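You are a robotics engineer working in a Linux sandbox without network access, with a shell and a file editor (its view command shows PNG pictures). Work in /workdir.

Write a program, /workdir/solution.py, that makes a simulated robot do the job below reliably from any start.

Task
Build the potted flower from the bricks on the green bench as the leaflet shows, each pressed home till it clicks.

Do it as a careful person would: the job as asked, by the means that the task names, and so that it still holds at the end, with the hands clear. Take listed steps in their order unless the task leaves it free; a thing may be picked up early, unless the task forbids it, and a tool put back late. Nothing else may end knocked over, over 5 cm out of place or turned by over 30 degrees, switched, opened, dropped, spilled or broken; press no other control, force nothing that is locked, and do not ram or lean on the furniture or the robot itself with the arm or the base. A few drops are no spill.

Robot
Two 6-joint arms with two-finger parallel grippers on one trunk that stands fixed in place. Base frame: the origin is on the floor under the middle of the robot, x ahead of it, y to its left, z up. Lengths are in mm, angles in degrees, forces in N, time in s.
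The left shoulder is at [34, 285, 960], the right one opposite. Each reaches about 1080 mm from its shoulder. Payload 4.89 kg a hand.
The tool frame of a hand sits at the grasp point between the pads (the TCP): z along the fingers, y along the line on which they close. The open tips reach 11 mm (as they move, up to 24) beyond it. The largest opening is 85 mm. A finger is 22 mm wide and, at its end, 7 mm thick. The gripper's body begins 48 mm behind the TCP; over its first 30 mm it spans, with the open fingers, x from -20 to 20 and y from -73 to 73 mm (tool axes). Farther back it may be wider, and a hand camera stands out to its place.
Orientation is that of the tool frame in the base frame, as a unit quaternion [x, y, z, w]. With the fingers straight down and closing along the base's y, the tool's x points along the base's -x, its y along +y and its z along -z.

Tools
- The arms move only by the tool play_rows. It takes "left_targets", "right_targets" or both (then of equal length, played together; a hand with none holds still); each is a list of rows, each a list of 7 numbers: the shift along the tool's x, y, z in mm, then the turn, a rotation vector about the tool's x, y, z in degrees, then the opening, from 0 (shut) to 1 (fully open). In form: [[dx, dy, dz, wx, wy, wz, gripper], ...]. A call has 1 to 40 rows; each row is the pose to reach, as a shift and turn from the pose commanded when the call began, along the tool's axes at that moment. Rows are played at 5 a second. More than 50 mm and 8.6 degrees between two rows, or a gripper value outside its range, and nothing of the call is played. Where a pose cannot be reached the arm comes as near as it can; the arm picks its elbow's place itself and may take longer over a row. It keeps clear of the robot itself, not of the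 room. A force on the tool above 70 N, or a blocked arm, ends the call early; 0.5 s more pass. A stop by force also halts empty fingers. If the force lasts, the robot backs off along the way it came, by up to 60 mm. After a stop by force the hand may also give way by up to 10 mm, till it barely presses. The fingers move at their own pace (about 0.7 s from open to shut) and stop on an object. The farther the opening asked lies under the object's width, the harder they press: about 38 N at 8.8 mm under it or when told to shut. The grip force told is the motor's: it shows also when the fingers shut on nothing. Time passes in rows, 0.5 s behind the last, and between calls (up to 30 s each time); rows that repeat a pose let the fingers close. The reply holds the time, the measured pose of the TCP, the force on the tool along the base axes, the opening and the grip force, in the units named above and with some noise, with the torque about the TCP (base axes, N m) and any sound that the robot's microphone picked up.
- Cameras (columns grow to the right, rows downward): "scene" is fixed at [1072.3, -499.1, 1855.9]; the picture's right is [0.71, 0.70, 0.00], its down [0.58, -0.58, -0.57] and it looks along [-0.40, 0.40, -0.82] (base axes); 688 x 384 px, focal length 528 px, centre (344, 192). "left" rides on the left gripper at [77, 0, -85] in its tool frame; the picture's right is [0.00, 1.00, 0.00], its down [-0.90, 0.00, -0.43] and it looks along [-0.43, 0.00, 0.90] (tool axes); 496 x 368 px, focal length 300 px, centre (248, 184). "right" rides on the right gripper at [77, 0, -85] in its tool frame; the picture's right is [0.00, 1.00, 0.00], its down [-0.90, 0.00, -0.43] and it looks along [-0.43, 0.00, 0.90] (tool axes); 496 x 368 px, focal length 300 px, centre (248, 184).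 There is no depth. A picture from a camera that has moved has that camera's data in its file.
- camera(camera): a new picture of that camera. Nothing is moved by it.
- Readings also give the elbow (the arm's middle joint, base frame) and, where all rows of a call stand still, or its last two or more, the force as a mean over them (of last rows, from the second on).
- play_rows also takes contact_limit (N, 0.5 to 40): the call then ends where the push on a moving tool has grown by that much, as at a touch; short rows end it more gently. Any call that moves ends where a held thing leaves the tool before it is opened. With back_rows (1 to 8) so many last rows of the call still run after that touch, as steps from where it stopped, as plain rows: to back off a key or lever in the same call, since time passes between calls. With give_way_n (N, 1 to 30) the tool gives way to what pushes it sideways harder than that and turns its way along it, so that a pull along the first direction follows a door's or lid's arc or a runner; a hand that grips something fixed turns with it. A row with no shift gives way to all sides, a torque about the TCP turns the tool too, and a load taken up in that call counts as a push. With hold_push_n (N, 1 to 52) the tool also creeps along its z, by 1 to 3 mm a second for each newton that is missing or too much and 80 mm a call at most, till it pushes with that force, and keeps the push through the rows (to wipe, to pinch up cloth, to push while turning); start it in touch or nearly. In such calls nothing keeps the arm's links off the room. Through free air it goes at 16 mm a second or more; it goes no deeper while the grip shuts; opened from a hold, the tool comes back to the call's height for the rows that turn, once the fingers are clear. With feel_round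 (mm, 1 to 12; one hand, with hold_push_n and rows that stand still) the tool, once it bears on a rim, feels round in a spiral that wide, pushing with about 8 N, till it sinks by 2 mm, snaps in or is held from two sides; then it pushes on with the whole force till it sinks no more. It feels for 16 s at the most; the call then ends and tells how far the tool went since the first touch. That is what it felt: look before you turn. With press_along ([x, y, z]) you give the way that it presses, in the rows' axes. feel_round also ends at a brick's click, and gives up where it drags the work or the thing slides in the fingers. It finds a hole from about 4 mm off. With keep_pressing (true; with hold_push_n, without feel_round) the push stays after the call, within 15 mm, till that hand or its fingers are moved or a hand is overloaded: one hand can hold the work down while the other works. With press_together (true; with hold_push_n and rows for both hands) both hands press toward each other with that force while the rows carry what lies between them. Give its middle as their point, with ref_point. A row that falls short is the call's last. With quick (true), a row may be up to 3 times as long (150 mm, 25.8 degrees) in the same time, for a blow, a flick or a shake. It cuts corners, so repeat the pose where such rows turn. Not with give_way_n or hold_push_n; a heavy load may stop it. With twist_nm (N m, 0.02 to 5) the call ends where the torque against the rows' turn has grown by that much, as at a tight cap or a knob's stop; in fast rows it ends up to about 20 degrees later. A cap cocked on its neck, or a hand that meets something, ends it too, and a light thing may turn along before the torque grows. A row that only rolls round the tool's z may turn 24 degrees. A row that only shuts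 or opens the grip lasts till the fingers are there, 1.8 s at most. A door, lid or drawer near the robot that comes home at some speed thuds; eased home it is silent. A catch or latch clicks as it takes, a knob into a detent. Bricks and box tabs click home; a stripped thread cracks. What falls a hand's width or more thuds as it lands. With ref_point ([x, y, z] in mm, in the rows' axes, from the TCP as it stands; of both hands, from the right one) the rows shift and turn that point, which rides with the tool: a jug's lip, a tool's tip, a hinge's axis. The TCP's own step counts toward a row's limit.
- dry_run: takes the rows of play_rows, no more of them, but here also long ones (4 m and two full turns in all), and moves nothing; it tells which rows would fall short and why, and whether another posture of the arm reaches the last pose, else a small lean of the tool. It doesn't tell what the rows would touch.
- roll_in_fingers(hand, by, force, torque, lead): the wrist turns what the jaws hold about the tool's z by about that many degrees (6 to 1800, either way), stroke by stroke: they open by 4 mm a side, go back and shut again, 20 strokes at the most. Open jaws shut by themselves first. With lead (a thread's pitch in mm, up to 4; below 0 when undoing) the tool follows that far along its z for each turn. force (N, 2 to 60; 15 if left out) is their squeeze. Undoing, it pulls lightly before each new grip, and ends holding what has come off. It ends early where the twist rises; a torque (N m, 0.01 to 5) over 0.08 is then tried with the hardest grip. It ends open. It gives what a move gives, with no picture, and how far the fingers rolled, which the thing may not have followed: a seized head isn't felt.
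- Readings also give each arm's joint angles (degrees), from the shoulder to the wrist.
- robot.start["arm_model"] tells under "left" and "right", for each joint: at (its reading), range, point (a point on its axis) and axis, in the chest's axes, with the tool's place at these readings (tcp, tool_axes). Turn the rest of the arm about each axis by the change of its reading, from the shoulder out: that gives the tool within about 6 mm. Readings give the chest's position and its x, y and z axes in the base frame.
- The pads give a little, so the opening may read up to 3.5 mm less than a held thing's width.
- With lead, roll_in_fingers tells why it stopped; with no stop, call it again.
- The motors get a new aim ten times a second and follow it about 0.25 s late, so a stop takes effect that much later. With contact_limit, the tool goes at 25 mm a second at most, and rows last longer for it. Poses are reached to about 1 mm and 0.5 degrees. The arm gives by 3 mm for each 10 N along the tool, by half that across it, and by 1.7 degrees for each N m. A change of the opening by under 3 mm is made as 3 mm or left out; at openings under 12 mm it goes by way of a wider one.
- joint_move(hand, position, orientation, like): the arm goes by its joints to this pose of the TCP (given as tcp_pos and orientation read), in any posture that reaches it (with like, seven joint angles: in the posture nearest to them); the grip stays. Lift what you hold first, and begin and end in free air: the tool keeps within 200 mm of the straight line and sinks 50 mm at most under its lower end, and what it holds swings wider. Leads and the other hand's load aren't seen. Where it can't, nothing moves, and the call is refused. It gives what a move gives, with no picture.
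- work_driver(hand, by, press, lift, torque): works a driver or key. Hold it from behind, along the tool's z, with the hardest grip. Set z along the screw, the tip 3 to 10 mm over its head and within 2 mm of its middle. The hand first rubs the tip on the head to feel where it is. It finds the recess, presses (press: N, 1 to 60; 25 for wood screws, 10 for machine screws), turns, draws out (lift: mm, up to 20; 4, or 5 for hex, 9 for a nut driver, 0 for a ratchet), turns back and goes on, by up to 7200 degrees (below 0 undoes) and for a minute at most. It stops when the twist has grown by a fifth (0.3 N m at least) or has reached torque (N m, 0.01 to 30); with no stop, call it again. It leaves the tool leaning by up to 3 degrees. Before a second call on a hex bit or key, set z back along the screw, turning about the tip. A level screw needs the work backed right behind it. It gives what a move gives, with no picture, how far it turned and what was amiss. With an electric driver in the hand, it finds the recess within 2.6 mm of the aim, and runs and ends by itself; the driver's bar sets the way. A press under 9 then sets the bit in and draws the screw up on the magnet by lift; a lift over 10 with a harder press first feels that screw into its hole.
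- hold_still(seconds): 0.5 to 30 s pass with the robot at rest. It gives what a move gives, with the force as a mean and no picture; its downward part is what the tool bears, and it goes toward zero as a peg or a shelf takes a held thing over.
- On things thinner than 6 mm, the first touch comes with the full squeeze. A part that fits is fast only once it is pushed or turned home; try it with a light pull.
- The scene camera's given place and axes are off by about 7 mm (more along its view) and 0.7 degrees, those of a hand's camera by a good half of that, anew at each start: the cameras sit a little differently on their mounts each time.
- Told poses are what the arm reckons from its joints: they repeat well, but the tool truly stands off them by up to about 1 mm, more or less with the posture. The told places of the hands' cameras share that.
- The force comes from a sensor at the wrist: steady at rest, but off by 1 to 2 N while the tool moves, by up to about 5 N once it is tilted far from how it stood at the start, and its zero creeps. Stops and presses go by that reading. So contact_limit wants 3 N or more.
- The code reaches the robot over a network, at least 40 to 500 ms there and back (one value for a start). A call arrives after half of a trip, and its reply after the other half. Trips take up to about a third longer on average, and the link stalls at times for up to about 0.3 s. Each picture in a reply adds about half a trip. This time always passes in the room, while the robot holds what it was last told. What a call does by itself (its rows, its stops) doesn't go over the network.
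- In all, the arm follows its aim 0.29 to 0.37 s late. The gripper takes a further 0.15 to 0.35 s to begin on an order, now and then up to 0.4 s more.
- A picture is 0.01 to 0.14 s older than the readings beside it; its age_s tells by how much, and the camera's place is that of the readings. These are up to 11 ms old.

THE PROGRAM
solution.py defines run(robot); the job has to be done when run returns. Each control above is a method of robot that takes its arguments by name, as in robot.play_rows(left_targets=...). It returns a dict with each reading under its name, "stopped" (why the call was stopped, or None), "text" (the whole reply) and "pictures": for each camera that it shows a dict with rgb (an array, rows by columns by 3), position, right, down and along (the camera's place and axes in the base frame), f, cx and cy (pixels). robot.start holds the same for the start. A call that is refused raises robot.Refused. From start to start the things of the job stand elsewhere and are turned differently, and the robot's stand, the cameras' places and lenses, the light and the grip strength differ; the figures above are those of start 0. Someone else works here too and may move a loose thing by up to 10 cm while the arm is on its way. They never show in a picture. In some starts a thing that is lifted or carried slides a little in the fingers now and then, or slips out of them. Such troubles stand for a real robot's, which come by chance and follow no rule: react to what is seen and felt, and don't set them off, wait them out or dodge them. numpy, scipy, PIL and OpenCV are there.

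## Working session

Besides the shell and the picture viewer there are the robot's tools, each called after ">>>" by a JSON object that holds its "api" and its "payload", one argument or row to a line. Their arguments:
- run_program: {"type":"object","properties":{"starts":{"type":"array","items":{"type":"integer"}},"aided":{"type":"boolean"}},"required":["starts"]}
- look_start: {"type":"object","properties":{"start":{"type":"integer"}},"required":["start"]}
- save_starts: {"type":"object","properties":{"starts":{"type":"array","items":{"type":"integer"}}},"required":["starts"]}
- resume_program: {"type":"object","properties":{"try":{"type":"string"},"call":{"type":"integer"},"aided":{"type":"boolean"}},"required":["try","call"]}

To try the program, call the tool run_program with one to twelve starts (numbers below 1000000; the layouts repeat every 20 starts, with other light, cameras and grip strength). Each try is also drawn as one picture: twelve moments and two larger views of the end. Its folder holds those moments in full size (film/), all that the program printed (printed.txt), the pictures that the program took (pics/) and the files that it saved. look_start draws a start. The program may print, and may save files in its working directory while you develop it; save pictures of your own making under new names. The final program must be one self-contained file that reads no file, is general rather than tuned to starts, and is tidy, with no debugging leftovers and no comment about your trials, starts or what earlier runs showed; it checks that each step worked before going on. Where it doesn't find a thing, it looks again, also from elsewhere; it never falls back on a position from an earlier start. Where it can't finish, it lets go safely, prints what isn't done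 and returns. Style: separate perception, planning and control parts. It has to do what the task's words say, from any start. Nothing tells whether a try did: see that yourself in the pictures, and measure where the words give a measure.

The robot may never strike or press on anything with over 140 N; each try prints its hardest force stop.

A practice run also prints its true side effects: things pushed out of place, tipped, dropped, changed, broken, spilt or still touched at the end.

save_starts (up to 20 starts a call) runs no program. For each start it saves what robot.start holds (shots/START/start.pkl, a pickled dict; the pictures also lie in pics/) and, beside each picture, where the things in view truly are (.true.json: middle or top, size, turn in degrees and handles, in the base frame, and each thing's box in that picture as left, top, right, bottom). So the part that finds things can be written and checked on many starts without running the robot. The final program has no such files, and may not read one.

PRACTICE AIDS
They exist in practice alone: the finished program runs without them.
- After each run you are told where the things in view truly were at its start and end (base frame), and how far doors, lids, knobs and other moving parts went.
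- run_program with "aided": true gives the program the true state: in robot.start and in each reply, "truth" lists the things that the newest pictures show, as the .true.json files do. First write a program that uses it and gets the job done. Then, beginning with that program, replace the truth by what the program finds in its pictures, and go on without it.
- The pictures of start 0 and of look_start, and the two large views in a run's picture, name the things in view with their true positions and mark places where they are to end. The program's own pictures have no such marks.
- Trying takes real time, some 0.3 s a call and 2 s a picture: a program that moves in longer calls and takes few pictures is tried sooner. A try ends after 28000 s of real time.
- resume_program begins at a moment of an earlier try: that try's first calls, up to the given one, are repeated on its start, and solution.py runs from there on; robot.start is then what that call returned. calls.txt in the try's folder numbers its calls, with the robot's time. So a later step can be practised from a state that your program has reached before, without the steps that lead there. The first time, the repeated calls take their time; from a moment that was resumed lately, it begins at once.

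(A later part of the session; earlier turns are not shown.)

```bash
cd /workdir; cat src/d_control.py src/e_job.py
```

```text
# ======================================================================================================
# Control
# ======================================================================================================

TOUCH, PRYING_PUSH = 5.0, 6.0
PUSHES, SPLAY = (8, 14, 21, 30), 0.04
HOME_WITHIN, MOST_SLIDE = 1.8, 5.0


class Hand:
    """One arm. Every move is reckoned from the measured pose, so errors do not add up."""

    def __init__(self, robot, side):
        self.robot, self.side = robot, side
        self.reading = robot.start
        self.asked_opening = FULL_OPENING
        self.camera_fix, self.told_mounts = None, []
        self.click_heights, self.has_heard_pop = [], False

    @property
    def pose(self):
        tool = pose(self.reading[f"{self.side}_tcp_pos"])
        tool[:3, :3] = Rotation.from_quat(self.reading[f"{self.side}_orientation"]).as_matrix()
        return tool

    @property
    def height(self):
        return self.pose[2, 3]

    @property
    def opening(self):
        return self.reading[f"{self.side}_width"]

    def note(self, reply):
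        self.reading, heard = reply, str(reply.get("heard", ""))
        self.has_heard_pop |= "pop" in heard
        if "click" in heard:
            self.click_heights.append(self.height)
        return reply

    def view(self):
        picture = self.robot.camera(camera=self.side)["pictures"][self.side]
        self.told_mounts.append(inverse(self.pose) @ told_camera(picture))
        return self.view_of(picture, self.opening)

    def view_of(self, picture, opening):
        return View(picture, self.camera_fix, opening, typical_pose(self.told_mounts))

    def as_seen_in(self, view, tool):
        """The pose to ask for so that the tool stands as planned against the things in a view just taken."""
        return self.pose @ inverse(view.tool) @ tool

    def play(self, tools, opening=None, **options):
        """Plays one row for each pose; tells why the call was stopped, or None."""
        if opening is not None:
            self.asked_opening = float(np.clip(opening, 0, FULL_OPENING))
        steps = inverse(self.pose) @ np.array(tools)
        turns = Rotation.from_matrix(steps[:, :3, :3]).as_rotvec(degrees=True)
        rows = np.c_[steps[:, :3, 3], turns, np.full(len(steps), self.asked_opening / FULL_OPENING)].round(4)
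        try:
            return self.note(self.robot.play_rows(**{f"{self.side}_targets": rows.tolist()}, **options))["stopped"]
        except self.robot.Refused as refusal:
            raise Trouble(f"a move was refused ({refusal})") from refusal

    def follow(self, tools, opening=None, within=3.0):
        """Goes through free air and comes to rest at the last pose."""
        goal, tools = tools[-1], list(tools)
        for _ in range(2):
            while tools:
                start = self.pose
                count = next((i for i, tool in enumerate(tools) if i == 38 or turn_between(start, tool) > 160),
                             len(tools))
                leg, tools = tools[:count], tools[count:]
                stopped = self.play(leg + [leg[-1]] * 2, opening)
                if stopped:
                    raise Trouble(f"the {self.side} arm was {stopped.split(';')[0]}")
                if distance(self.pose, leg[-1]) > 8 or turn_between(self.pose, leg[-1]) > 4:
                    raise Trouble(f"the {self.side} arm fell short of its goal")
            if distance(self.pose, goal) <= within and turn_between(self.pose, goal) < 1:
                return
            tools = glide(self.side, self.pose, goal)

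    def move(self, goal, opening=None, within=3.0):
        self.follow(glide(self.side, self.pose, goal, 25.0), opening, within)

    def rise(self, height):
        self.move(shifted(self.pose, (0, 0, height)))

    def feel(self, goal, limit=TOUCH):
        """Goes slowly toward the goal; tells whether a touch ended the move."""
        return bool(self.play(glide(self.side, self.pose, goal, 3.0), contact_limit=limit))

    def set_fingers(self, opening):
        self.play([self.pose] * 3, opening)

    def push(self, force, before):
        """Changes the push. The arm splays outward under it, so the aim is drawn in by as much."""
        inward = -SPLAY * (force - before) * outward_at(self.side, self.pose)
        self.play([shifted(self.pose, inward)] * 6, hold_push_n=force)

    def pry(self, tools):
        """Leans through these poses under a light push, then lifts a little and comes back upright."""
        self.play(tools, hold_push_n=PRYING_PUSH, press_along=(-self.pose[2, :3]).tolist())
        count = 1 + min(range(len(tools)), key=lambda index: turn_between(tools[index], self.pose))
        lift = (0, 0, max(0.0, self.height - tools[count - 1][2, 3]) + STUD_HEIGHT + 6)
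        self.play([shifted(tool, lift) for tool in [tools[count - 1], *tools[:count][::-3], tools[0], tools[0]]])

    def has_clicked_at(self, height):
        """Other things in the room click too, so only a click at the depth of the seat counts."""
        return any(heard_at < height + HOME_WITHIN for heard_at in self.click_heights)

    def press_home(self, seat_height, least, most):
        """Pushes harder step by step till it has clicked, and eases off; False if the part slid in the fingers."""
        for before, force in pairwise((0, *PUSHES)):
            self.push(force, before)
            has_slid = self.height < seat_height - MOST_SLIDE
            if has_slid or force >= most or force >= least and self.has_clicked_at(seat_height):
                break
        self.push(1, force)
        return not has_slid

    def rest(self, seconds):
        self.note(self.robot.hold_still(seconds=seconds))


# ======================================================================================================
# The job
# ======================================================================================================

HOVER, TEST_LIFTS, MOST_PROUD = STUD_HEIGHT + 1.6, (7.0, 13.0), 2.5
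WELL_AIMED, ON_BEVELS, MOST_HOPS = 0.5, STUD_HEIGHT - 1.1, 4
NUDGES = [(0, 0), (0, 0), (0.9, 0), (-0.9, 0), (0, 0.9), (0, -0.9), (1.8, 0), (-1.8, 0)]
SHARP_ENOUGH = 1.4
MOST_LOOKS, MOST_TROUBLES, MOST_ROUNDS = 12, 14, 40
CLICKED, SLID, NEITHER = range(3)


class Job:
    def __init__(self, robot):
        self.robot = robot
        self.top = Worktop()
        self.hands = {side: Hand(robot, side) for side in ARM_FOOT}
        self.hand = self.hands[BUILDER]
        self.held, self.held_is_seen = None, False
        self.held_width, self.held_opening = 0.0, 0.0
        self.early_pictures = []
        self.failed_grasps = []
        self.search_is_due, self.may_press = False, False

    # Moving and looking

    @property
    def room(self):
        return Room(self.top, self.hand.side)

    def route(self, goal, opening=None):
        return self.room.route(self.hand.pose, goal, max(self.hand.opening, opening or 0), self.held)

    def travel(self, goal, opening=None):
        way = self.route(goal, opening)
        if way is None:
            raise Trouble("there is no clear way to the next place")
        self.hand.follow(way, opening)

    def switch_to(self, side):
        if side != self.hand.side:
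            self.travel(PARKING[self.hand.side])
            self.hand = self.hands[side]

    def look(self):
        view, in_hand = self.hand.view(), []
        if self.held:
            found = held_pose(view, self.held)
            self.held_is_seen = found is not None
            self.held = Part(self.held.kind, found) if self.held_is_seen else self.held
            in_hand = moved([self.held], view.tool)
        self.top.take_in(view, in_hand)
        if self.early_pictures is not None:
            self.early_pictures.append((view.picture, view.opening))
        return view

    def look_from(self, tools):
        """Looks from the first of these poses that the builder can go to with room to spare; None if there is none."""
        self.switch_to(BUILDER)
        opening = None if self.held else FULL_OPENING
        for tool in tools[self.room.gap(tools, FULL_OPENING, self.held) > 15][:15]:
            way = self.route(tool, opening)
            if way:
                self.hand.follow(way, opening)
                return self.look()
        return None

    def overview(self):
        arms = robot_balls({side: hand.pose for side, hand in self.hands.items()})
        return View(self.robot.camera(camera="scene")["pictures"]["scene"]).blind_to(arms)

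    def examine(self, clue):
        """Looks closely, and from several sides if need be, at something that may be a missing part."""
        top, spot, eyes, outlines = self.top, clue.spot, [], []
        while len(eyes) < 4 and len(outlines) < 3:
            view = self.look_from(close_ups(spot, self.hand.pose, eyes))
            if view is None or clue.colour not in [kind.colour for kind in top.missing()]:
                return
            eyes.append(view.camera[:3, 3])
            outline = top.outline_near(view, clue.colour, spot)
            if outline:
                outlines.append(outline)
                spot = meeting_point(outlines, top.spot_behind(view, outline.middle))
            if not top.is_over_bench(spot) or not outlines and (len(eyes) > 1 or spot[2] < top.height + 15):
                return
        if len(outlines) > 1:
            top.add_stray(outlines, clue.colour, spot)

    def search(self, is_found, lowest=0.0, clues_after=MOST_LOOKS):
        """Looks from one place after another till the test holds; tells whether it came to hold."""
        top, visited, examined = self.top, [], []
        for count in range(MOST_LOOKS):
            if is_found():
                return True
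            wanted = [kind.colour for kind in top.missing()]
            clues = [clue for clue in top.clues if clue.colour in wanted and not any(
                clue.colour == old.colour and np.linalg.norm(clue.spot - old.spot) < 40 for old in examined)]
            if clues and count >= clues_after:
                examined.append(clues[-1])
                top.clues = [clue for clue in top.clues if clue is not clues[-1]]
                self.examine(clues[-1])
                continue
            if len(visited) in (4, 8) and not self.held:
                top.take_overview(self.overview())
                if self.route(PARKING[BUILDER]):
                    self.travel(PARKING[BUILDER])
                    top.take_overview(self.overview())
            view = self.look_from(vantages(top, self.hand.pose, visited, lowest))
            if view is None:
                break
            visited.append(view.tool)
        return is_found()

    # Getting ready

    def prepare(self):
        top, overviews = self.top, [self.overview()]
        for hand in self.hands.values():
            hand.rise(max(0.0, top.height + ABOVE_LEAFLET + 90 - hand.height))
            hand.follow(glide(hand.side, hand.pose, PARKING[hand.side]), FULL_OPENING)
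        overviews.append(self.overview())
        for view in overviews:
            top.note_bench(view)
        if not self.search(lambda: self.place_leaflet(overviews, 0.5 if len(self.early_pictures) < 4 else 0.25),
                           ABOVE_LEAFLET):
            print("The leaflet is nowhere in sight.")
        for view in overviews:
            top.take_overview(view)
        if not any(self.attempt(self.calibrate_camera) for _ in range(4)):
            raise Trouble("the base plate could not be seen well enough")
        top.loose, top.clues, top.looked[:] = [], [], 0
        for view in self.early_views():
            top.take_in(view)
        self.attempt(lambda: self.search(lambda: not top.missing(), clues_after=3))
        if self.place_leaflet(overviews, 0.25):
            if max(leaflet_share(view, top.leaflet) for view in self.early_views()) > 0.15:
                top.leaflet_margin = np.array([20.0, 7.0, 10.0])
        self.early_pictures = None
        orient_base(top)

    def early_views(self):
        return (self.hand.view_of(picture, opening) for picture, opening in self.early_pictures)

    def place_leaflet(self, overviews, least_share):
        leaflet, share = find_leaflet([*overviews, *self.early_views()], self.top.height)
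        if share > least_share:
            self.top.leaflet = leaflet
        return share > least_share

    def calibrate_camera(self):
        """Feels the bench's height, and learns from close views of the base plate how the camera sits."""
        top, hand, views = self.top, self.hand, []
        if self.search(lambda: top.base is not None):
            for tool in calibration_poses(top):
                if self.route(tool, FULL_OPENING):
                    self.travel(tool, FULL_OPENING)
                    views.append(self.look())
            self.feel_bench()
            hand.camera_fix = calibrate(views, top.base)
        if hand.camera_fix is None:
            top.base, top.looked[:] = None, 0
            raise Trouble("the base plate does not show clearly")

    def feel_bench(self):
        """Touches one free spot after another till the two lowest agree on the bench's height."""
        top, hand, tried, heights = self.top, self.hand, [], []
        for spot in free_spots(top, 50, top.base[:3, 3])[:300]:
            tool = tool_pose(spot + (0, 0, tip_reach(0)), facing_yaw(BUILDER, spot))
            above = shifted(tool, (0, 0, LOOK_HEIGHT))
            if (len(tried) < 5 and all(np.linalg.norm(spot - other) > 60 for other in tried)
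                    and self.room.gap_from_above([tool], 0)[0] > 15 and self.route(above)):
                tried.append(spot)
                self.travel(above, 0)
                if hand.feel(shifted(tool, (0, 0, -LIFT))):
                    heights = sorted([*heights, hand.height - tip_reach(hand.opening)])[:2]
                hand.move(above)
                print("   bench", spot, np.round(heights, 1))  # DEBUG
                if len(heights) == 2 and np.ptp(heights) < 2:
                    top.set_height(np.mean(heights))
                    return
        raise Trouble("the bench's height could not be felt")

    # Taking parts and setting them down

    def pick(self, planned):
        """Takes a part, after a last look at it from close by."""
        self.switch_to(planned.side)
        top, hand, kind = self.top, self.hand, planned.part.kind
        self.failed_grasps.append(planned.tool)
        self.travel(shifted(planned.tool, (0, 0, LOOK_HEIGHT)), planned.opening)
        view = self.look()
        grasp = regrasp(top, planned)
        if grasp is None:
            top.doubt(planned.part)
            raise Trouble(f"the {kind} is not as it was")
        top.loose.remove(grasp.part)
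        top.add_clue(kind.colour, grasp.part.middle)
        self.lower_fingers(grasp, hand.as_seen_in(view, grasp.tool))
        hand.set_fingers(0)
        if not grasp.width - 4 < hand.opening < grasp.breadth + 3:
            hand.set_fingers(grasp.opening)
< truncated lines 329-381 >
...f):
        self.hand.set_fingers(self.held_width + OPENING_SPARE)
        self.held = None

    def leave_part(self):
        """Lets go of the held part where it is, and looks how it has come to lie."""
        part = moved([self.held], self.hand.pose)[0]
        self.let_go()
        self.top.hint(part.middle, 80)
        self.top.add_clue(part.kind.colour, part.middle)
        self.search_is_due = True
        self.hand.rise(LOOK_HEIGHT)
        self.look()

    def find_landing(self):
        """The nearest place to set the held part down, with its studs as near to upright as the arm allows."""
        hand, held = self.hand, self.held
        for tilt, _ in [*righting_tilts(held), (0, 0)]:
            tools = islice(landings(self.top, hand.side, held, self.held_width, hand.pose, tilt), 30)
            _, tool = lowest_landing(self.room, hand.pose, tools, hand.opening, held)
            if tool is not None:
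                return tool
        raise Trouble(f"there is no place to put the {held.kind} down")

    def set_down(self, tool):
        """Sets the held part down on the bench with the tool about at this pose, or elsewhere if it is not free."""
        top, hand = self.top, self.hand
        for is_last in (False, False, True):
            spot = np.append(carry(tool, self.held.middle)[:2], top.height)
            self.travel(shifted(tool, (0, 0, LIFT)))
            self.look()
            tool = landing(self.held, self.held_width, spot, *yaw_and_tilt(tool))
            if is_last or self.room.gap_from_above([tool], self.held_width + OPENING_SPARE, self.held, 0)[0] > 1:
                is_borne = hand.feel(shifted(tool, (0, 0, top.height - fingertip_height(tool, self.held_width) - 8)))
                self.check_hold()
                if is_borne and (is_last or hand.height < tool[2, 3] + 4.5):
                    self.leave_part()
                    return
                hand.move(shifted(tool, (0, 0, LIFT + max(0.0, hand.height - tool[2, 3]))))
            top.cluttered |= cells_near(spot, 25)
            tool = self.find_landing()
        raise Trouble(f"the {self.held.kind} finds no bench under it")

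    # Setting parts in

    def aim(self):
        """Brings the held part over its slot and looks; gives the tool's pose with the part pressed home."""
        top, hand = self.top, self.hand
        for _ in range(5):
            options = seatings(top, top.built, self.held, self.held_width)
            if not options:
                raise Trouble(f"the {self.held.kind} cannot be set in as it is held")
            turn, tool, _ = min(options, key=lambda option: awkwardness(*option[1:])
                                + turn_between(hand.pose, option[1]) / 150)
            self.travel(shifted(tool, (0, 0, LIFT)))
            view = self.look()
            if not self.held_is_seen or not is_held_square(self.held):
                raise Trouble(f"the {self.held.kind} has slid in the fingers")
            if top.plant_is_fresh:
                seated = seat_pose(view, top, moved([self.held], view.tool)) @ turn @ inverse(self.held.pose)
                if distance(seated, tool) < 8 and turn_between(seated, tool) < 5:
                    return hand.as_seen_in(view, seated)
            elif not self.search(lambda: top.plant_is_fresh):
                break
        raise Trouble("the plant cannot be made out")

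    def lower_onto_studs(self, seated):
        """Comes down beside any neighbour, closes up to it, and feels for the studs till it rests squarely on them.

        A neighbouring plate is hardly higher than the studs, so the height for closing up to it is felt first.
        """
        hand, aside, hover = self.hand, neighbour_clearance(self.top), HOVER
        hand.move(shifted(seated, aside + (0, 0, LIFT)))
        if hand.feel(shifted(seated, aside + (0, 0, HOVER))):
            raise Trouble(f"the {self.held.kind} met something above its slot")
        if aside.any() and self.held.kind.height == PLATE and hand.feel(shifted(seated, aside), 4):
            hover = hand.height - seated[2, 3] + 1.0
            print(f"   aside {(hand.pose - seated)[:3, 3].round(1)} {aside.round(1)}")  # DEBUG
        for _ in range(MOST_HOPS):
            hand.move(shifted(seated, (0, 0, hover)), within=0.25)
            if not hand.feel(shifted(seated, (0, 0, -2)), 4):
                raise Trouble(f"the {self.held.kind} did not meet the studs")
            miss = (hand.pose - seated)[:3, 3]
            print(f"   touch {miss.round(1)}")  # DEBUG
            if np.hypot(*miss[:2]) < WELL_AIMED or miss[2] < ON_BEVELS:
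                break
        self.check_hold()

    def press_in(self, seated):
        """One try at pressing the held part home; tells whether it clicked, slid in the fingers, or did neither."""
        hand = self.hand
        hand.click_heights = []
        self.lower_onto_studs(seated)
        print(f"   first {hand.height - seated[2, 3]:.1f}")  # DEBUG
        for _ in range(2):
            if not hand.press_home(seated[2, 3], *push_range(self.top.built)):
                print(f"   slid {hand.height - seated[2, 3]:.1f} {np.round(np.array(hand.click_heights) - seated[2, 3], 1)}")  # DEBUG
                return SLID
            print(f"   end {hand.height - seated[2, 3]:.1f} {np.round(np.array(hand.click_heights) - seated[2, 3], 1)}")  # DEBUG
            if hand.has_clicked_at(seated[2, 3]):
                return CLICKED
        return NEITHER

    def set_in(self):
        """Presses the held part home in the next slot; one that slides or sticks is left there for the fingertips."""
        self.may_press = True
        for nudge in NUDGES:
            seated = self.aim() @ pose((*nudge, 0))
            outcome = self.press_in(seated)
            if outcome == CLICKED:
                self.let_go()
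                self.hand.move(shifted(seated, (0, 0, LOOK_HEIGHT)))
                self.count_in(MOST_PROUD)
                return
            has_sunk = self.hand.height < seated[2, 3] + HOME_WITHIN
            if outcome == SLID or self.sticks_to_plant():
                self.leave_part()
                return
            if has_sunk:
                raise Trouble(f"the {self.held.kind} has slid in the fingers")
            self.hand.move(shifted(seated, (0, 0, LIFT)))
        raise Trouble(f"the {self.held.kind} does not find the studs")

    def press_with_fingertips(self, number):
        """Presses on top of a slot's part, and feels whether it has gone down all the way."""
        self.switch_to(BUILDER)
        hand = self.hand
        hand.click_heights, tools = [], pressing_poses(self.top, number, hand.pose)
        self.travel(shifted(tools[0], (0, 0, LIFT)), 0)
        for tool in tools:
            hand.move(shifted(tool, (0, 0, hand.height - tool[2, 3])))
            if hand.feel(shifted(tool, (0, 0, -3))) and hand.height < tool[2, 3] + 2 * STUD_HEIGHT:
                hand.press_home(tool[2, 3], *push_range(number))
            is_down = abs(hand.height - tool[2, 3]) < HOME_WITHIN
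            print(f"   fingertips {hand.height - tool[2, 3]:.1f} {np.round(np.array(hand.click_heights) - tool[2, 3], 1)}")  # DEBUG
            hand.rise(12)
            if is_down and hand.has_clicked_at(tool[2, 3]):
                break
        hand.move(shifted(tools[0], (0, 0, LOOK_HEIGHT)), FULL_OPENING)
        if not is_down:
            self.look()
            raise Trouble(f"the {SLOTS[number].kind} does not go home")

    def count_in(self, most_proud):
        """Counts the next slot as filled, unless views of the plant show it empty or its part standing too high."""
        top, number, slot, eyes, denials = self.top, self.top.built, SLOTS[self.top.built], [], 0
        top.built += 1
        view = self.look()
        while view and denials < 2:
            part, match = part_in_slot(view, top.base, number)
            print("   confirm", top.plant_is_fresh, np.round(match, 2), (part.pose - top.plant[-1].pose)[2, 3].round(1))  # DEBUG
            if top.plant_is_fresh and is_borne_out(match):
                if part.pose[2, 3] < top.plant[-1].pose[2, 3] + most_proud:
                    break
                top.built -= 1
                top.loose.append(part)
                raise Trouble(f"the {slot.kind} stands too high")
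            denials += top.plant_is_fresh and match.edges < 0.55
            eyes.append(view.camera[:3, 3])
            view = len(eyes) < 3 and self.look_from(close_ups(part.middle, self.hand.pose, eyes))
        if denials > 1:
            top.hint(top.base[:3, 3], 130)
            top.built -= 1
            raise Trouble(f"the {slot.kind} is not in its slot")
        print(f"Step {slot.step}: the {slot.kind} is pressed home.")

    # The order of work

    def transfer(self, parts):
        """Brings one of these parts, or one in their way, to where the builder can take it; False if it cannot."""
        plan = best_transfer(self.top, parts, {**PARKING, self.hand.side: self.hand.pose}, self.failed_grasps)
        if plan:
            print(f"Moving the {plan.grasp.part.kind} to where it is easier to take.")
            print("  ", round(plan.cost, 1), plan.grasp.side, tuple(plan.grasp.style), plan.grasp.part.middle.round(), plan.grasp.part.pose[:3, 2].round(2), plan.landing[:3, 3].round(), np.round(yaw_and_tilt(plan.landing)))  # DEBUG
            self.pick(plan.grasp)
            self.set_down(plan.landing)
        return plan is not None

    def tidy(self):
        """Deals with a part that lies awkwardly, while the plant is not yet in the way; False if there is none."""
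        top = self.top
        handy = [part for part in top.loose if is_handy(top, part, part)]
        awkward = [part for part in top.loose if part not in handy and part.kind in top.short_of(handy)]
        if self.transfer(awkward):
            return True
        for part in awkward:
            if part.blur > SHARP_ENOUGH:
                part.blur = SHARP_ENOUGH
                self.look_from(close_ups(part.middle, self.hand.pose, []))
                return True
        return False

    def fetch(self, candidates):
        """Sets one of these parts in the next slot or, if none can be taken for that, brings one to hand."""
        top = self.top
        options = [(cost + discredit(grasp, self.failed_grasps), grasp) for part in candidates
                   for cost, grasp in direct_grasps(top, part, top.built, top.parts(part))]
        if options:
            self.pick(min(options, key=itemgetter(0))[1])
            self.set_in()
        elif not self.transfer(candidates):
            for part in candidates:
                top.doubt(part)
            top.looked *= 0.5
            top.caution *= 0.6
            raise Trouble(f"no {(candidates or [SLOTS[top.built]])[0].kind} can be taken")

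    def advance(self, may_tidy):
        """Does the next useful thing; whatever lies loose on the plant comes first."""
        top, kind = self.top, SLOTS[self.top.built].kind
        if self.search_is_due or not any(part.kind == kind for part in top.loose):
            top.suspect_plant()
            self.search(lambda: not top.missing(), clues_after=1)
            self.search_is_due = False
        strays = [part for part in top.loose if is_on_plant(top, part)]
        unpressed = [part for part in strays if self.may_press and lies_in_slot(top, part)]
        if unpressed:
            self.may_press = False
            self.press_with_fingertips(top.built)
            top.loose.remove(unpressed[0])
            self.count_in(np.inf)
        elif strays or not (may_tidy and self.tidy()):
            self.fetch(strays or [part for part in top.loose if part.kind == kind])

    def recover(self):
        """Leaves the hand empty and in free air."""
        top, hand = self.top, self.hand
        hand.rest(1.0)
        if self.held and hand.opening < self.held_width - 9:
            print(f"The {self.held.kind} has slipped out of the fingers.")
            print("  ", hand.pose[:3, 3].round())  # DEBUG
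            top.hint(hand.pose[:3, 3], 150)
            self.held = None
        if self.held:
            self.held_opening = hand.opening
            self.look()
            if is_on_plant(top, moved([self.held], hand.pose)[0]) and self.sticks_to_plant():
                self.leave_part()
        if self.room.gap([hand.pose], hand.opening, self.held, 0)[0] < 20 or hand.height < top.height + 120:
            hand.rise(LIFT)
        if self.held:
            self.set_down(self.find_landing())

    def attempt(self, step):
        """Runs a step and tells whether it went without trouble; after trouble it clears up as far as it can."""
        for is_first, action in ((True, step), (False, self.recover), (False, self.recover), (False, self.recover)):
            try:
                action()
                return is_first
            except SETBACKS as trouble:
                print(f"Trouble: {trouble}.")
                if not isinstance(trouble, Trouble): print("CRASH", __import__("traceback").format_exc())  # DEBUG
                self.search_is_due = True
        if self.held:
            raise Trouble(f"the {self.held.kind} cannot be put down")
        return False

    def build(self):
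        top = self.top
        self.prepare()
        while top.built < len(SLOTS):
            built, troubles, top.caution, top.cluttered[:] = top.built, 0, 1.0, False
            for count in range(MOST_ROUNDS):
                may_tidy = troubles < MOST_TROUBLES / 2 and count < MOST_ROUNDS / 2
                troubles += not self.attempt(lambda: self.advance(may_tidy))
                if top.built != built or troubles == MOST_TROUBLES:
                    break
            if top.built == built:
                raise Trouble(f"the {SLOTS[built].kind} of step {SLOTS[built].step} could not be set in")
        if self.hands[BUILDER].has_heard_pop:
            print("A joint may have sprung, so the flower gets a last press from the top.")
            self.press_with_fingertips(len(SLOTS) - 1)

    def withdraw(self):
        """Lets go of anything still held, as low as it will go, and takes the arm out of the way."""
        hand = self.hand
        if self.held:
            hand.feel(shifted(hand.pose, (0, 0, max(-115.0, self.top.height - hand.height))))
            self.let_go()
            hand.rise(LOOK_HEIGHT)
        self.travel(PARKING[hand.side])


def run(robot):
    job = Job(robot)
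    try:
        job.build()
        print("The potted flower is built.")
    except SETBACKS as trouble:
        if not isinstance(trouble, Trouble): print("CRASH", __import__("traceback").format_exc())  # DEBUG
        left = ", ".join(f"{slot.kind} (step {slot.step})" for slot in SLOTS[job.top.built:])
        print(f"Not finished: {trouble}. Still to be set in: {left or 'nothing'}.")
    try:
        job.withdraw()
    except SETBACKS as trouble:
        print(f"The arm could not be parked: {trouble}.")
```

```bash
cd /workdir; cat src/a_model.py
```

```text
"""Builds the potted flower of the brick leaflet.

The file has five parts: what is known beforehand (bricks, leaflet, robot), perception, planning,
control, and the job itself. Lengths are in mm, angles in degrees, forces in N; a pose is a 4 x 4 matrix.
"""
from collections import defaultdict, namedtuple
from copy import copy
from dataclasses import dataclass
from functools import cached_property, lru_cache
from heapq import nsmallest
from itertools import islice, pairwise, product
from operator import itemgetter

import cv2
import numpy as np
from scipy.optimize import least_squares
from scipy.spatial.transform import Rotation

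# ======================================================================================================
# What is known beforehand
# ======================================================================================================

PITCH, PLAY = 16.0, 0.2
BRICK, PLATE = 19.2, 6.4
STUD_HEIGHT, STUD_RADII, BEVEL = 4.2, (4.65, 2.85), 0.15
WALL, TUBE_RADII = 3.0, (6.6, 4.8)
USUAL_BENCH_HEIGHT = 740.0


def stud_grid(long, wide):
    return PITCH * np.array([(i - (long - 1) / 2, j - (wide - 1) / 2)
                             for i in range(long) for j in range(wide)]).reshape(-1, 2)


class Kind(namedtuple("Kind", "colour long wide height studded")):
    """A sort of part. Its frame sits in the middle of its underside, x along its length, z up."""

    @property
    def size(self):
        return np.array([self.long * PITCH - PLAY, self.wide * PITCH - PLAY, self.height])

    @property
    def top(self):
        return self.height + STUD_HEIGHT * self.studded

    @property
    def studs(self):
        return stud_grid(self.long, self.wide * self.studded)

    @property
    def tubes(self):
        return stud_grid(self.long - 1, self.wide - 1)

    @property
    def symmetry(self):
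        """The smallest turn about its upright that leaves it looking the same."""
        return 90 if self.long == self.wide else 180

    def __str__(self):
        sort = "brick" if self.height == BRICK else "plate" if self.studded else "tile"
        return f"{self.colour} {self.wide}x{self.long} {sort}"


BASE = Kind("blue", 6, 6, PLATE, True)
POT = Kind("orange", 4, 2, BRICK, True)
SOIL = Kind("black", 4, 2, PLATE, True)
STEM = Kind("green", 2, 2, BRICK, True)
LEAVES = Kind("green", 6, 2, PLATE, True)
LONG_PETAL = Kind("red", 4, 2, BRICK, True)
SHORT_PETAL = Kind("red", 2, 2, BRICK, True)
HEART = Kind("yellow", 2, 2, BRICK, True)
CAP = Kind("white", 2, 2, PLATE, False)

# The leaflet's steps 2 to 11, layer on layer over the base plate: (kind, x, y in studs, turn).
LAYERS = (
    ((POT, 0, -1, 0), (POT, 0, 1, 0)),
    ((POT, -1, 0, 90), (POT, 1, 0, 90)),
    ((SOIL, 0, -1, 0), (SOIL, 0, 1, 0)),
    ((STEM, 0, 0, 0),),
    ((LEAVES, 0, 0, 0),),
    ((STEM, 0, 0, 0),),
    ((LONG_PETAL, 0, 0, 0),),
    ((HEART, 0, 0, 0), (SHORT_PETAL, -2, 0, 0), (SHORT_PETAL, 2, 0, 0)),
    ((LONG_PETAL, 0, 0, 0),),
    ((CAP, 0, 0, 0),),
)

LEAFLET_WIDTH, LEAFLET_HEIGHT, LEAFLET_DEPTH, LEAFLET_LEAN = 420.0, 297.0, 193.0, 27.0

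ARM_FOOT = {"right": np.array([60.0, -420.0, 960.0]), "left": np.array([60.0, 420.0, 960.0])}
ARM_INWARD = {"right": 1.0, "left": -1.0}
UPPER_ARM, FOREARM, WRIST_ASIDE, WRIST_AHEAD, WRIST_TO_TCP = 425.0, 392.0, 136.0, 100.0, 242.0
FLANGE_TO_TCP, FLANGE_RADIUS = 117.0, 42.0
FULL_OPENING, FINGER_WIDTH = 85.0, 22.0
CORNERS = np.array([(x, y, z) for x in (-1, 1) for y in (-1, 1) for z in (-1, 1)])
USUAL_MOUNT = np.array([[0, -0.90251, -0.43067, 76.9], [1, 0, 0, 0], [0, -0.43067, 0.90251, -84.3], [0, 0, 0, 1]])


def tip_reach(opening):
    """How far the fingertips stand beyond the TCP: they swing on links as they close."""
    return np.sqrt(57.5 ** 2 - (opening / 2 - 5.5) ** 2) - 33.1


def pose(position=(0, 0, 0), turn=(0, 0, 0)):
    """A pose from a position and a rotation vector."""
    result = np.eye(4)
    result[:3, :3] = cv2.Rodrigues(np.radians(np.array(turn, float)))[0]
    result[:3, 3] = position
    return result


def level_pose(x, y, z, yaw):
    return pose((x, y, z), (0, 0, yaw))


def shifted(start, shift):
    """The same pose, moved along the base axes."""
    return pose(shift) @ start


def inverse(frame):
    return np.linalg.inv(frame)


def carry(frame, points):
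    return np.asarray(points) @ frame[:3, :3].T + frame[:3, 3]


def heading(vector):
    return np.degrees(np.arctan2(vector[..., 1], vector[..., 0]))


def wrap(angle, period=360.0):
    return (angle + period / 2) % period - period / 2


def distance(first, second):
    return np.linalg.norm(first[:3, 3] - second[:3, 3])


def turn_between(first, second):
    return np.degrees(np.arccos(np.clip((np.sum(first[:3, :3] * second[:3, :3]) - 1) / 2, -1, 1)))


def typical_pose(poses):
    poses = np.array(poses)
    return pose(np.median(poses[:, :3, 3], 0), Rotation.from_matrix(poses[:, :3, :3]).mean().as_rotvec(degrees=True))


def tool_pose(position, yaw, tilt=0.0):
    """Fingers down, turned by yaw, then tilted about their closing line; a positive tilt lifts the camera.

    Arrays of positions and angles give a stack of poses.
    """
    x, y, z, yaw, tilt = np.broadcast_arrays(*np.moveaxis(position, -1, 0), np.radians(yaw), np.radians(tilt))
    cos, sin, down, lean, zero = np.cos(yaw), np.sin(yaw), -np.cos(tilt), np.sin(tilt), np.zeros(x.shape)
    rows = np.array([[down * cos, -sin, -lean * cos, x], [down * sin, cos, -lean * sin, y],
                     [lean, zero, down, z], [zero, zero, zero, zero + 1]])
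    return np.moveaxis(rows, (0, 1), (-2, -1))


def yaw_and_tilt(tool):
    yaw = heading(tool[:3, 1]) - 90
    return yaw, np.degrees(np.arctan2(tool[2, 0], -tool[2, 2]))


@lru_cache(maxsize=None)
def hand_balls(opening):
    """Balls (x, y, z, radius in the tool frame) that cover the fingers, and those that cover the rest."""
    half, tip = opening / 2, tip_reach(opening)
    fingers = [(x, side * (half + radius), tip - back, radius) for side in (-1, 1)
               for back, radius in ((3.5, 3.5), (9, 4), (15, 5), (22, 6), (30, 7))
               for x in np.linspace(radius - 11, 11 - radius, 4)]
    joint, knuckle = np.array([half + 22, tip - 51]), np.array([59, -80])
    body = [(x, side * y, z, 10) for side in (-1, 1) for x in (-9, 9)
            for y, z in [(half + 11, tip - 40)] + [joint + (knuckle - joint) * t for t in (0, 0.33, 0.66, 1)]]
    body += [(0, y, -70, 22) for y in (-36, -12, 12, 36)] + [(0, 0, -100, 39), (50, 0, -105, 20)]
    body += [(84, y, -97, 27) for y in (-10, 10)] + [(-48, y, z, 12) for y in (-9, 9) for z in (-92, -113)]
    return np.array(fingers), np.array(body, float)


def leaflet_boxes(foot, margin):
    """The leaning board and the prop behind it; their frame is in the middle of the board's lower edge."""
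    board = foot @ pose(turn=(-LEAFLET_LEAN, 0, 0)) @ pose((0, 2, LEAFLET_HEIGHT / 2))
    prop = foot @ pose((0, LEAFLET_DEPTH - 55, 75))
    return [(board, np.array([LEAFLET_WIDTH / 2, 2, LEAFLET_HEIGHT / 2]) + margin),
            (prop, np.array([LEAFLET_WIDTH / 2, 55, 75]) + margin)]


def stand_boxes(side):
    """What a hand may meet of the robot itself: the beam, the post on it, and the other arm when it is parked."""
    return [(pose((0, 0, 905)), np.array([140, 560, 65])), (pose((0, 0, 1050)), np.array([70, 70, 450])),
            (pose((50, 440 * ARM_INWARD[side], 1200)), np.array([200, 170, 260]))]


def corners_of(box):
    frame, half = box
    return carry(frame, CORNERS * half)


def box_gaps(centres, radii, boxes, ample):
    """For each row of balls: the least gap between them and any of the boxes, but no more than `ample`."""
    gaps, radii = np.full(centres.shape[:2], ample), np.broadcast_to(radii, centres.shape[:2])
    low, high = (centres - radii[..., None] - ample), (centres + radii[..., None] + ample)
    least, most = low.min((0, 1), initial=np.inf), high.max((0, 1), initial=-np.inf)
    for frame, half in boxes:
        middle, extent = frame[:3, 3], np.abs(frame[:3, :3]) @ half
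        if (least < middle + extent).all() and (most > middle - extent).all():
            near = (low[..., 2] < middle[2] + extent[2]) & (low[..., 0] < middle[0] + extent[0])
            outside = np.abs((centres[near] - middle) @ frame[:3, :3]) - half
            apart = np.linalg.norm(np.maximum(outside, 0), axis=1) + np.minimum(outside.max(1), 0)
            gaps[near] = np.minimum(gaps[near], apart - radii[near])
    return gaps.min(1)


Slot = namedtuple("Slot", "step kind place")


def leaflet_slots():
    """Where each part belongs in the base plate's frame, in building order."""
    slots, floor = [], BASE.height
    for step, layer in enumerate(LAYERS, start=2):
        slots += [Slot(step, kind, level_pose(x * PITCH, y * PITCH, floor, turn)) for kind, x, y, turn in layer]
        floor += layer[0][0].height
    return slots


def studs_under(number):
    """The studs that a slot's part goes onto, in the slot's frame."""
    slot = SLOTS[number]
    below = [part for part in assembly(inverse(slot.place), number) if abs(part.pose[2, 3] + part.kind.height) < 1]
    studs = np.vstack([carry(part.pose, np.pad(part.kind.studs, ((0, 0), (0, 1)))) for part in below])
    return studs[(np.abs(studs[:, :2]) < slot.kind.size[:2] / 2).all(1), :2]


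SLOTS = leaflet_slots()
KINDS = tuple(dict.fromkeys(slot.kind for slot in SLOTS))


@dataclass(eq=False)
class Part:
    """`blur` tells how coarse the picture was in which it was found, in mm for each pixel."""

    kind: Kind
    pose: np.ndarray
    blur: float = 1.0

    @property
    def middle(self):
        return carry(self.pose, (0, 0, self.kind.height / 2))

    @property
    def upright(self):
        return self.pose[2, 2] > 0.99

    @cached_property
    def box(self):
        """Its bounds with the studs, as (pose of the middle, half sizes)."""
        half = np.append(self.kind.size[:2], self.kind.top) / 2
        return self.pose @ pose((0, 0, half[2])), half

    @property
    def lowest(self):
        return corners_of(self.box)[:, 2].min()

    def stands_on(self, height):
        return self.upright and abs(self.pose[2, 3] - height) < 2.5


def put_down(part, height):
    """The part raised or lowered till it lies on a level top."""
    return Part(part.kind, shifted(part.pose, (0, 0, height - part.lowest)))


def squared(part, direction, goal):
    """The part turned about its middle by the least turn that brings a direction onto the goal."""
    turn = np.cross(direction, goal) / np.sinc(np.arccos(min(direction @ goal, 1.0)) / np.pi)
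    return Part(part.kind, pose(part.middle, np.degrees(turn)) @ pose(-part.middle) @ part.pose)


def part_balls(part):
    """Balls that cover a part's top and underside."""
    half = part.kind.size[:2] / 2 - 3
    grid = [(x, y, z) for x in np.linspace(-1, 1, 2 * part.kind.long + 1) * half[0]
            for y in np.linspace(-1, 1, 3) * half[1] for z in (3.0, part.kind.top - 3)]
    return np.c_[carry(part.pose, grid), np.full(len(grid), 3.0)]


def is_over(part, others, within):
    """Whether a part would meet one of the others if it sank by so much."""
    balls = part_balls(part)
    lowered = balls[:, :3] - np.outer(np.linspace(within / 3, within, 3), (0, 0, 1))[:, None]
    return box_gaps(lowered, balls[:, 3], [other.box for other in others], 1.0).min() < 0


def moved(parts, frame):
    return [Part(part.kind, frame @ part.pose) for part in parts]


def assembly(base_pose, count):
    """The base plate with the first so many parts on it."""
    return [Part(BASE, base_pose)] + [Part(slot.kind, base_pose @ slot.place) for slot in SLOTS[:count]]


class Trouble(Exception):
    """A step that did not work out; the job decides what to try next."""


# A picture that makes no sense may also upset the sums; that is dealt with like any other trouble.
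SETBACKS = (Trouble, ValueError, IndexError, cv2.error)
```

```bash
cd /workdir; sed -n 200,262p src/e_job.py; cat dev/log.py; ls runs/033_start87513; cat /tmp/t3.py
```

```text
        self.lower_fingers(grasp, hand.as_seen_in(view, grasp.tool))
        hand.set_fingers(0)
        if not grasp.width - 4 < hand.opening < grasp.breadth + 3:
            hand.set_fingers(grasp.opening)
            raise Trouble(f"the fingers did not close on the {kind}")
        self.held, self.held_width, self.held_opening = as_held(grasp), max(grasp.width, hand.opening), hand.opening
        if is_on_plant(top, grasp.part) and not self.comes_off_plant():
            self.let_go()
            self.may_press = True
            raise Trouble(f"the {kind} sticks to the plant")
        self.failed_grasps.pop()
        top.clues.pop()
        hand.rise(LIFT)

    def lower_fingers(self, grasp, tool):
        """Brings the open fingers down beside a part; for a low grip they feel for the bench."""
        hand, bench = self.hand, self.top.height
        hand.move(shifted(tool, (0, 0, 24)), within=0.8)
        if fingertip_height(grasp.tool, grasp.width) < bench + 2:
            has_touched = hand.feel(shifted(tool, (0, 0, bench - 6 - fingertip_height(tool, hand.opening))))
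            error = fingertip_height(hand.pose, hand.opening) - bench
            print(f"   low grip {error:.1f} {hand.opening:.1f}")  # DEBUG
            if not has_touched or abs(error) > 3.5:
                raise Trouble(f"the fingers did not reach the bench beside the {grasp.part.kind}")
            tool = shifted(tool, (0, 0, grasp.tool[2, 3] + error - tool[2, 3]))
            hand.play([tool] * 3)  # Fingers that the bench has bent spring back here, which may end the call early.
            hand.move(tool, within=0.4)
        elif hand.feel(tool):
            raise Trouble(f"a finger met something on the way down to the {grasp.part.kind}")

    def check_hold(self):
        if self.hand.opening < self.held_opening - 2.5:
            raise Trouble(f"the fingers have lost their hold on the {self.held.kind}")

    def sticks_to_plant(self):
        """Raises the held part bit by bit; if the plant comes along, sets both down again."""
        hand, start, views = self.hand, self.hand.pose, [self.hand.view()]
        for height in TEST_LIFTS:
            hand.rise(height)
            views.append(hand.view())
            if plant_came_along(*views[-2:], self.top, self.held):
                hand.feel(shifted(start, (0, 0, -LIFT - 5)))
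                return True
        return False

    def comes_off_plant(self):
        """Lifts the held part off the plant; one that has caught on the wrong studs is pried off."""
        top, hand = self.top, self.hand
        if not self.sticks_to_plant():
            return True
        if lies_in_slot(top, moved([self.held], hand.pose)[0]):
            return False
        print(f"Prying the {self.held.kind} off the plant.")
        hand.pry(prying_poses(top, hand.side, hand.pose, self.held, self.held_width))
        return not self.sticks_to_plant()

    def let_go(self):
        self.hand.set_fingers(self.held_width + OPENING_SPARE)
        self.held = None

    def leave_part(self):
        """Lets go of the held part where it is, and looks how it has come to lie."""
        part = moved([self.held], self.hand.pose)[0]
import sys,pickle,glob,numpy as np
from scipy.spatial.transform import Rotation as R
np.set_printoptions(suppress=True,precision=2,linewidth=200)
def load(run):
    f=open(sorted(glob.glob(f'/workdir/runs/{run}*/calls.pkl'),key=len)[0] if not run.startswith('/') else run,'rb'); s=pickle.load(f)
    if 'calls' in s: return s
    calls=[]
    try:
        while True: calls.append(pickle.load(f))
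    except (EOFError,pickle.UnpicklingError): pass
    return dict(start=s,calls=calls)
def yt(q):
    M=R.from_quat(q).as_matrix(); return round(np.degrees(np.arctan2(M[1,1],M[0,1]))-90),round(np.degrees(np.arctan2(M[2,0],-M[2,2])))
def line(i,c):
    n,kw,r=c
    if 'refused' in r: return f'{i} {n} REFUSED {r["refused"][:200]}'
    if n=='camera': return f'{i} camera {kw["camera"]}'
    side='left' if 'left_targets' in kw or kw.get('hand')=='left' else 'right'
    rows=kw.get(side+'_targets',[[0]*7])
    o={k:v for k,v in kw.items() if 'targets' not in k}
    if side+'_tcp_pos' not in r: return f'{i} {n} {r.get("text")[:300]}'
    return f"{i} t{r['time_s']:.0f} {n[:4]} {side[0]} n{len(rows)} g{rows[-1][6]*85:.0f} {o or ''} p{np.array(r[side+'_tcp_pos'])} {yt(r[side+'_orientation'])} F{np.array(r[side+'_contact_force'])} w{r[side+'_width']} {r.get('heard') or ''} {(r['stopped'] or '')[:70]}"
if __name__=='__main__':
    L=load(sys.argv[1]); a=int(sys.argv[2]) if len(sys.argv)>2 else 0; b=int(sys.argv[3]) if len(sys.argv)>3 else 10**6
    for i,c in enumerate(L['calls']):
        if a<=i<b: print(line(i,c))
calls.pkl
calls.txt
film
film.png
log.txt
pics
printed.txt
solution.py
import glob,re
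for d in sorted(glob.glob('/workdir/runs/0[12]*')):
    try: L=open(d+'/log.txt').read().split('\n')
    except: continue
    n=0; cur={1:[],2:[]}
    for l in L:
        if re.search(r'Step \d+: .* pressed home',l): n+=1; continue
        if n in (4,5):
            m=re.search(r'(first|end|slid) (-?[\d.]+)( \[.*\])?',l)
            if m: cur[n-3].append((m[1][0]+m[2]+('c' if m[3] and len(m[3])>3 else '')))
            if 'Trouble' in l: cur[n-3].append('T')
    if int(d.split('/')[-1][:3])>=18: print(d.split('/')[-1],' '.join(cur[1]),' | ',' '.join(cur[2]))
```

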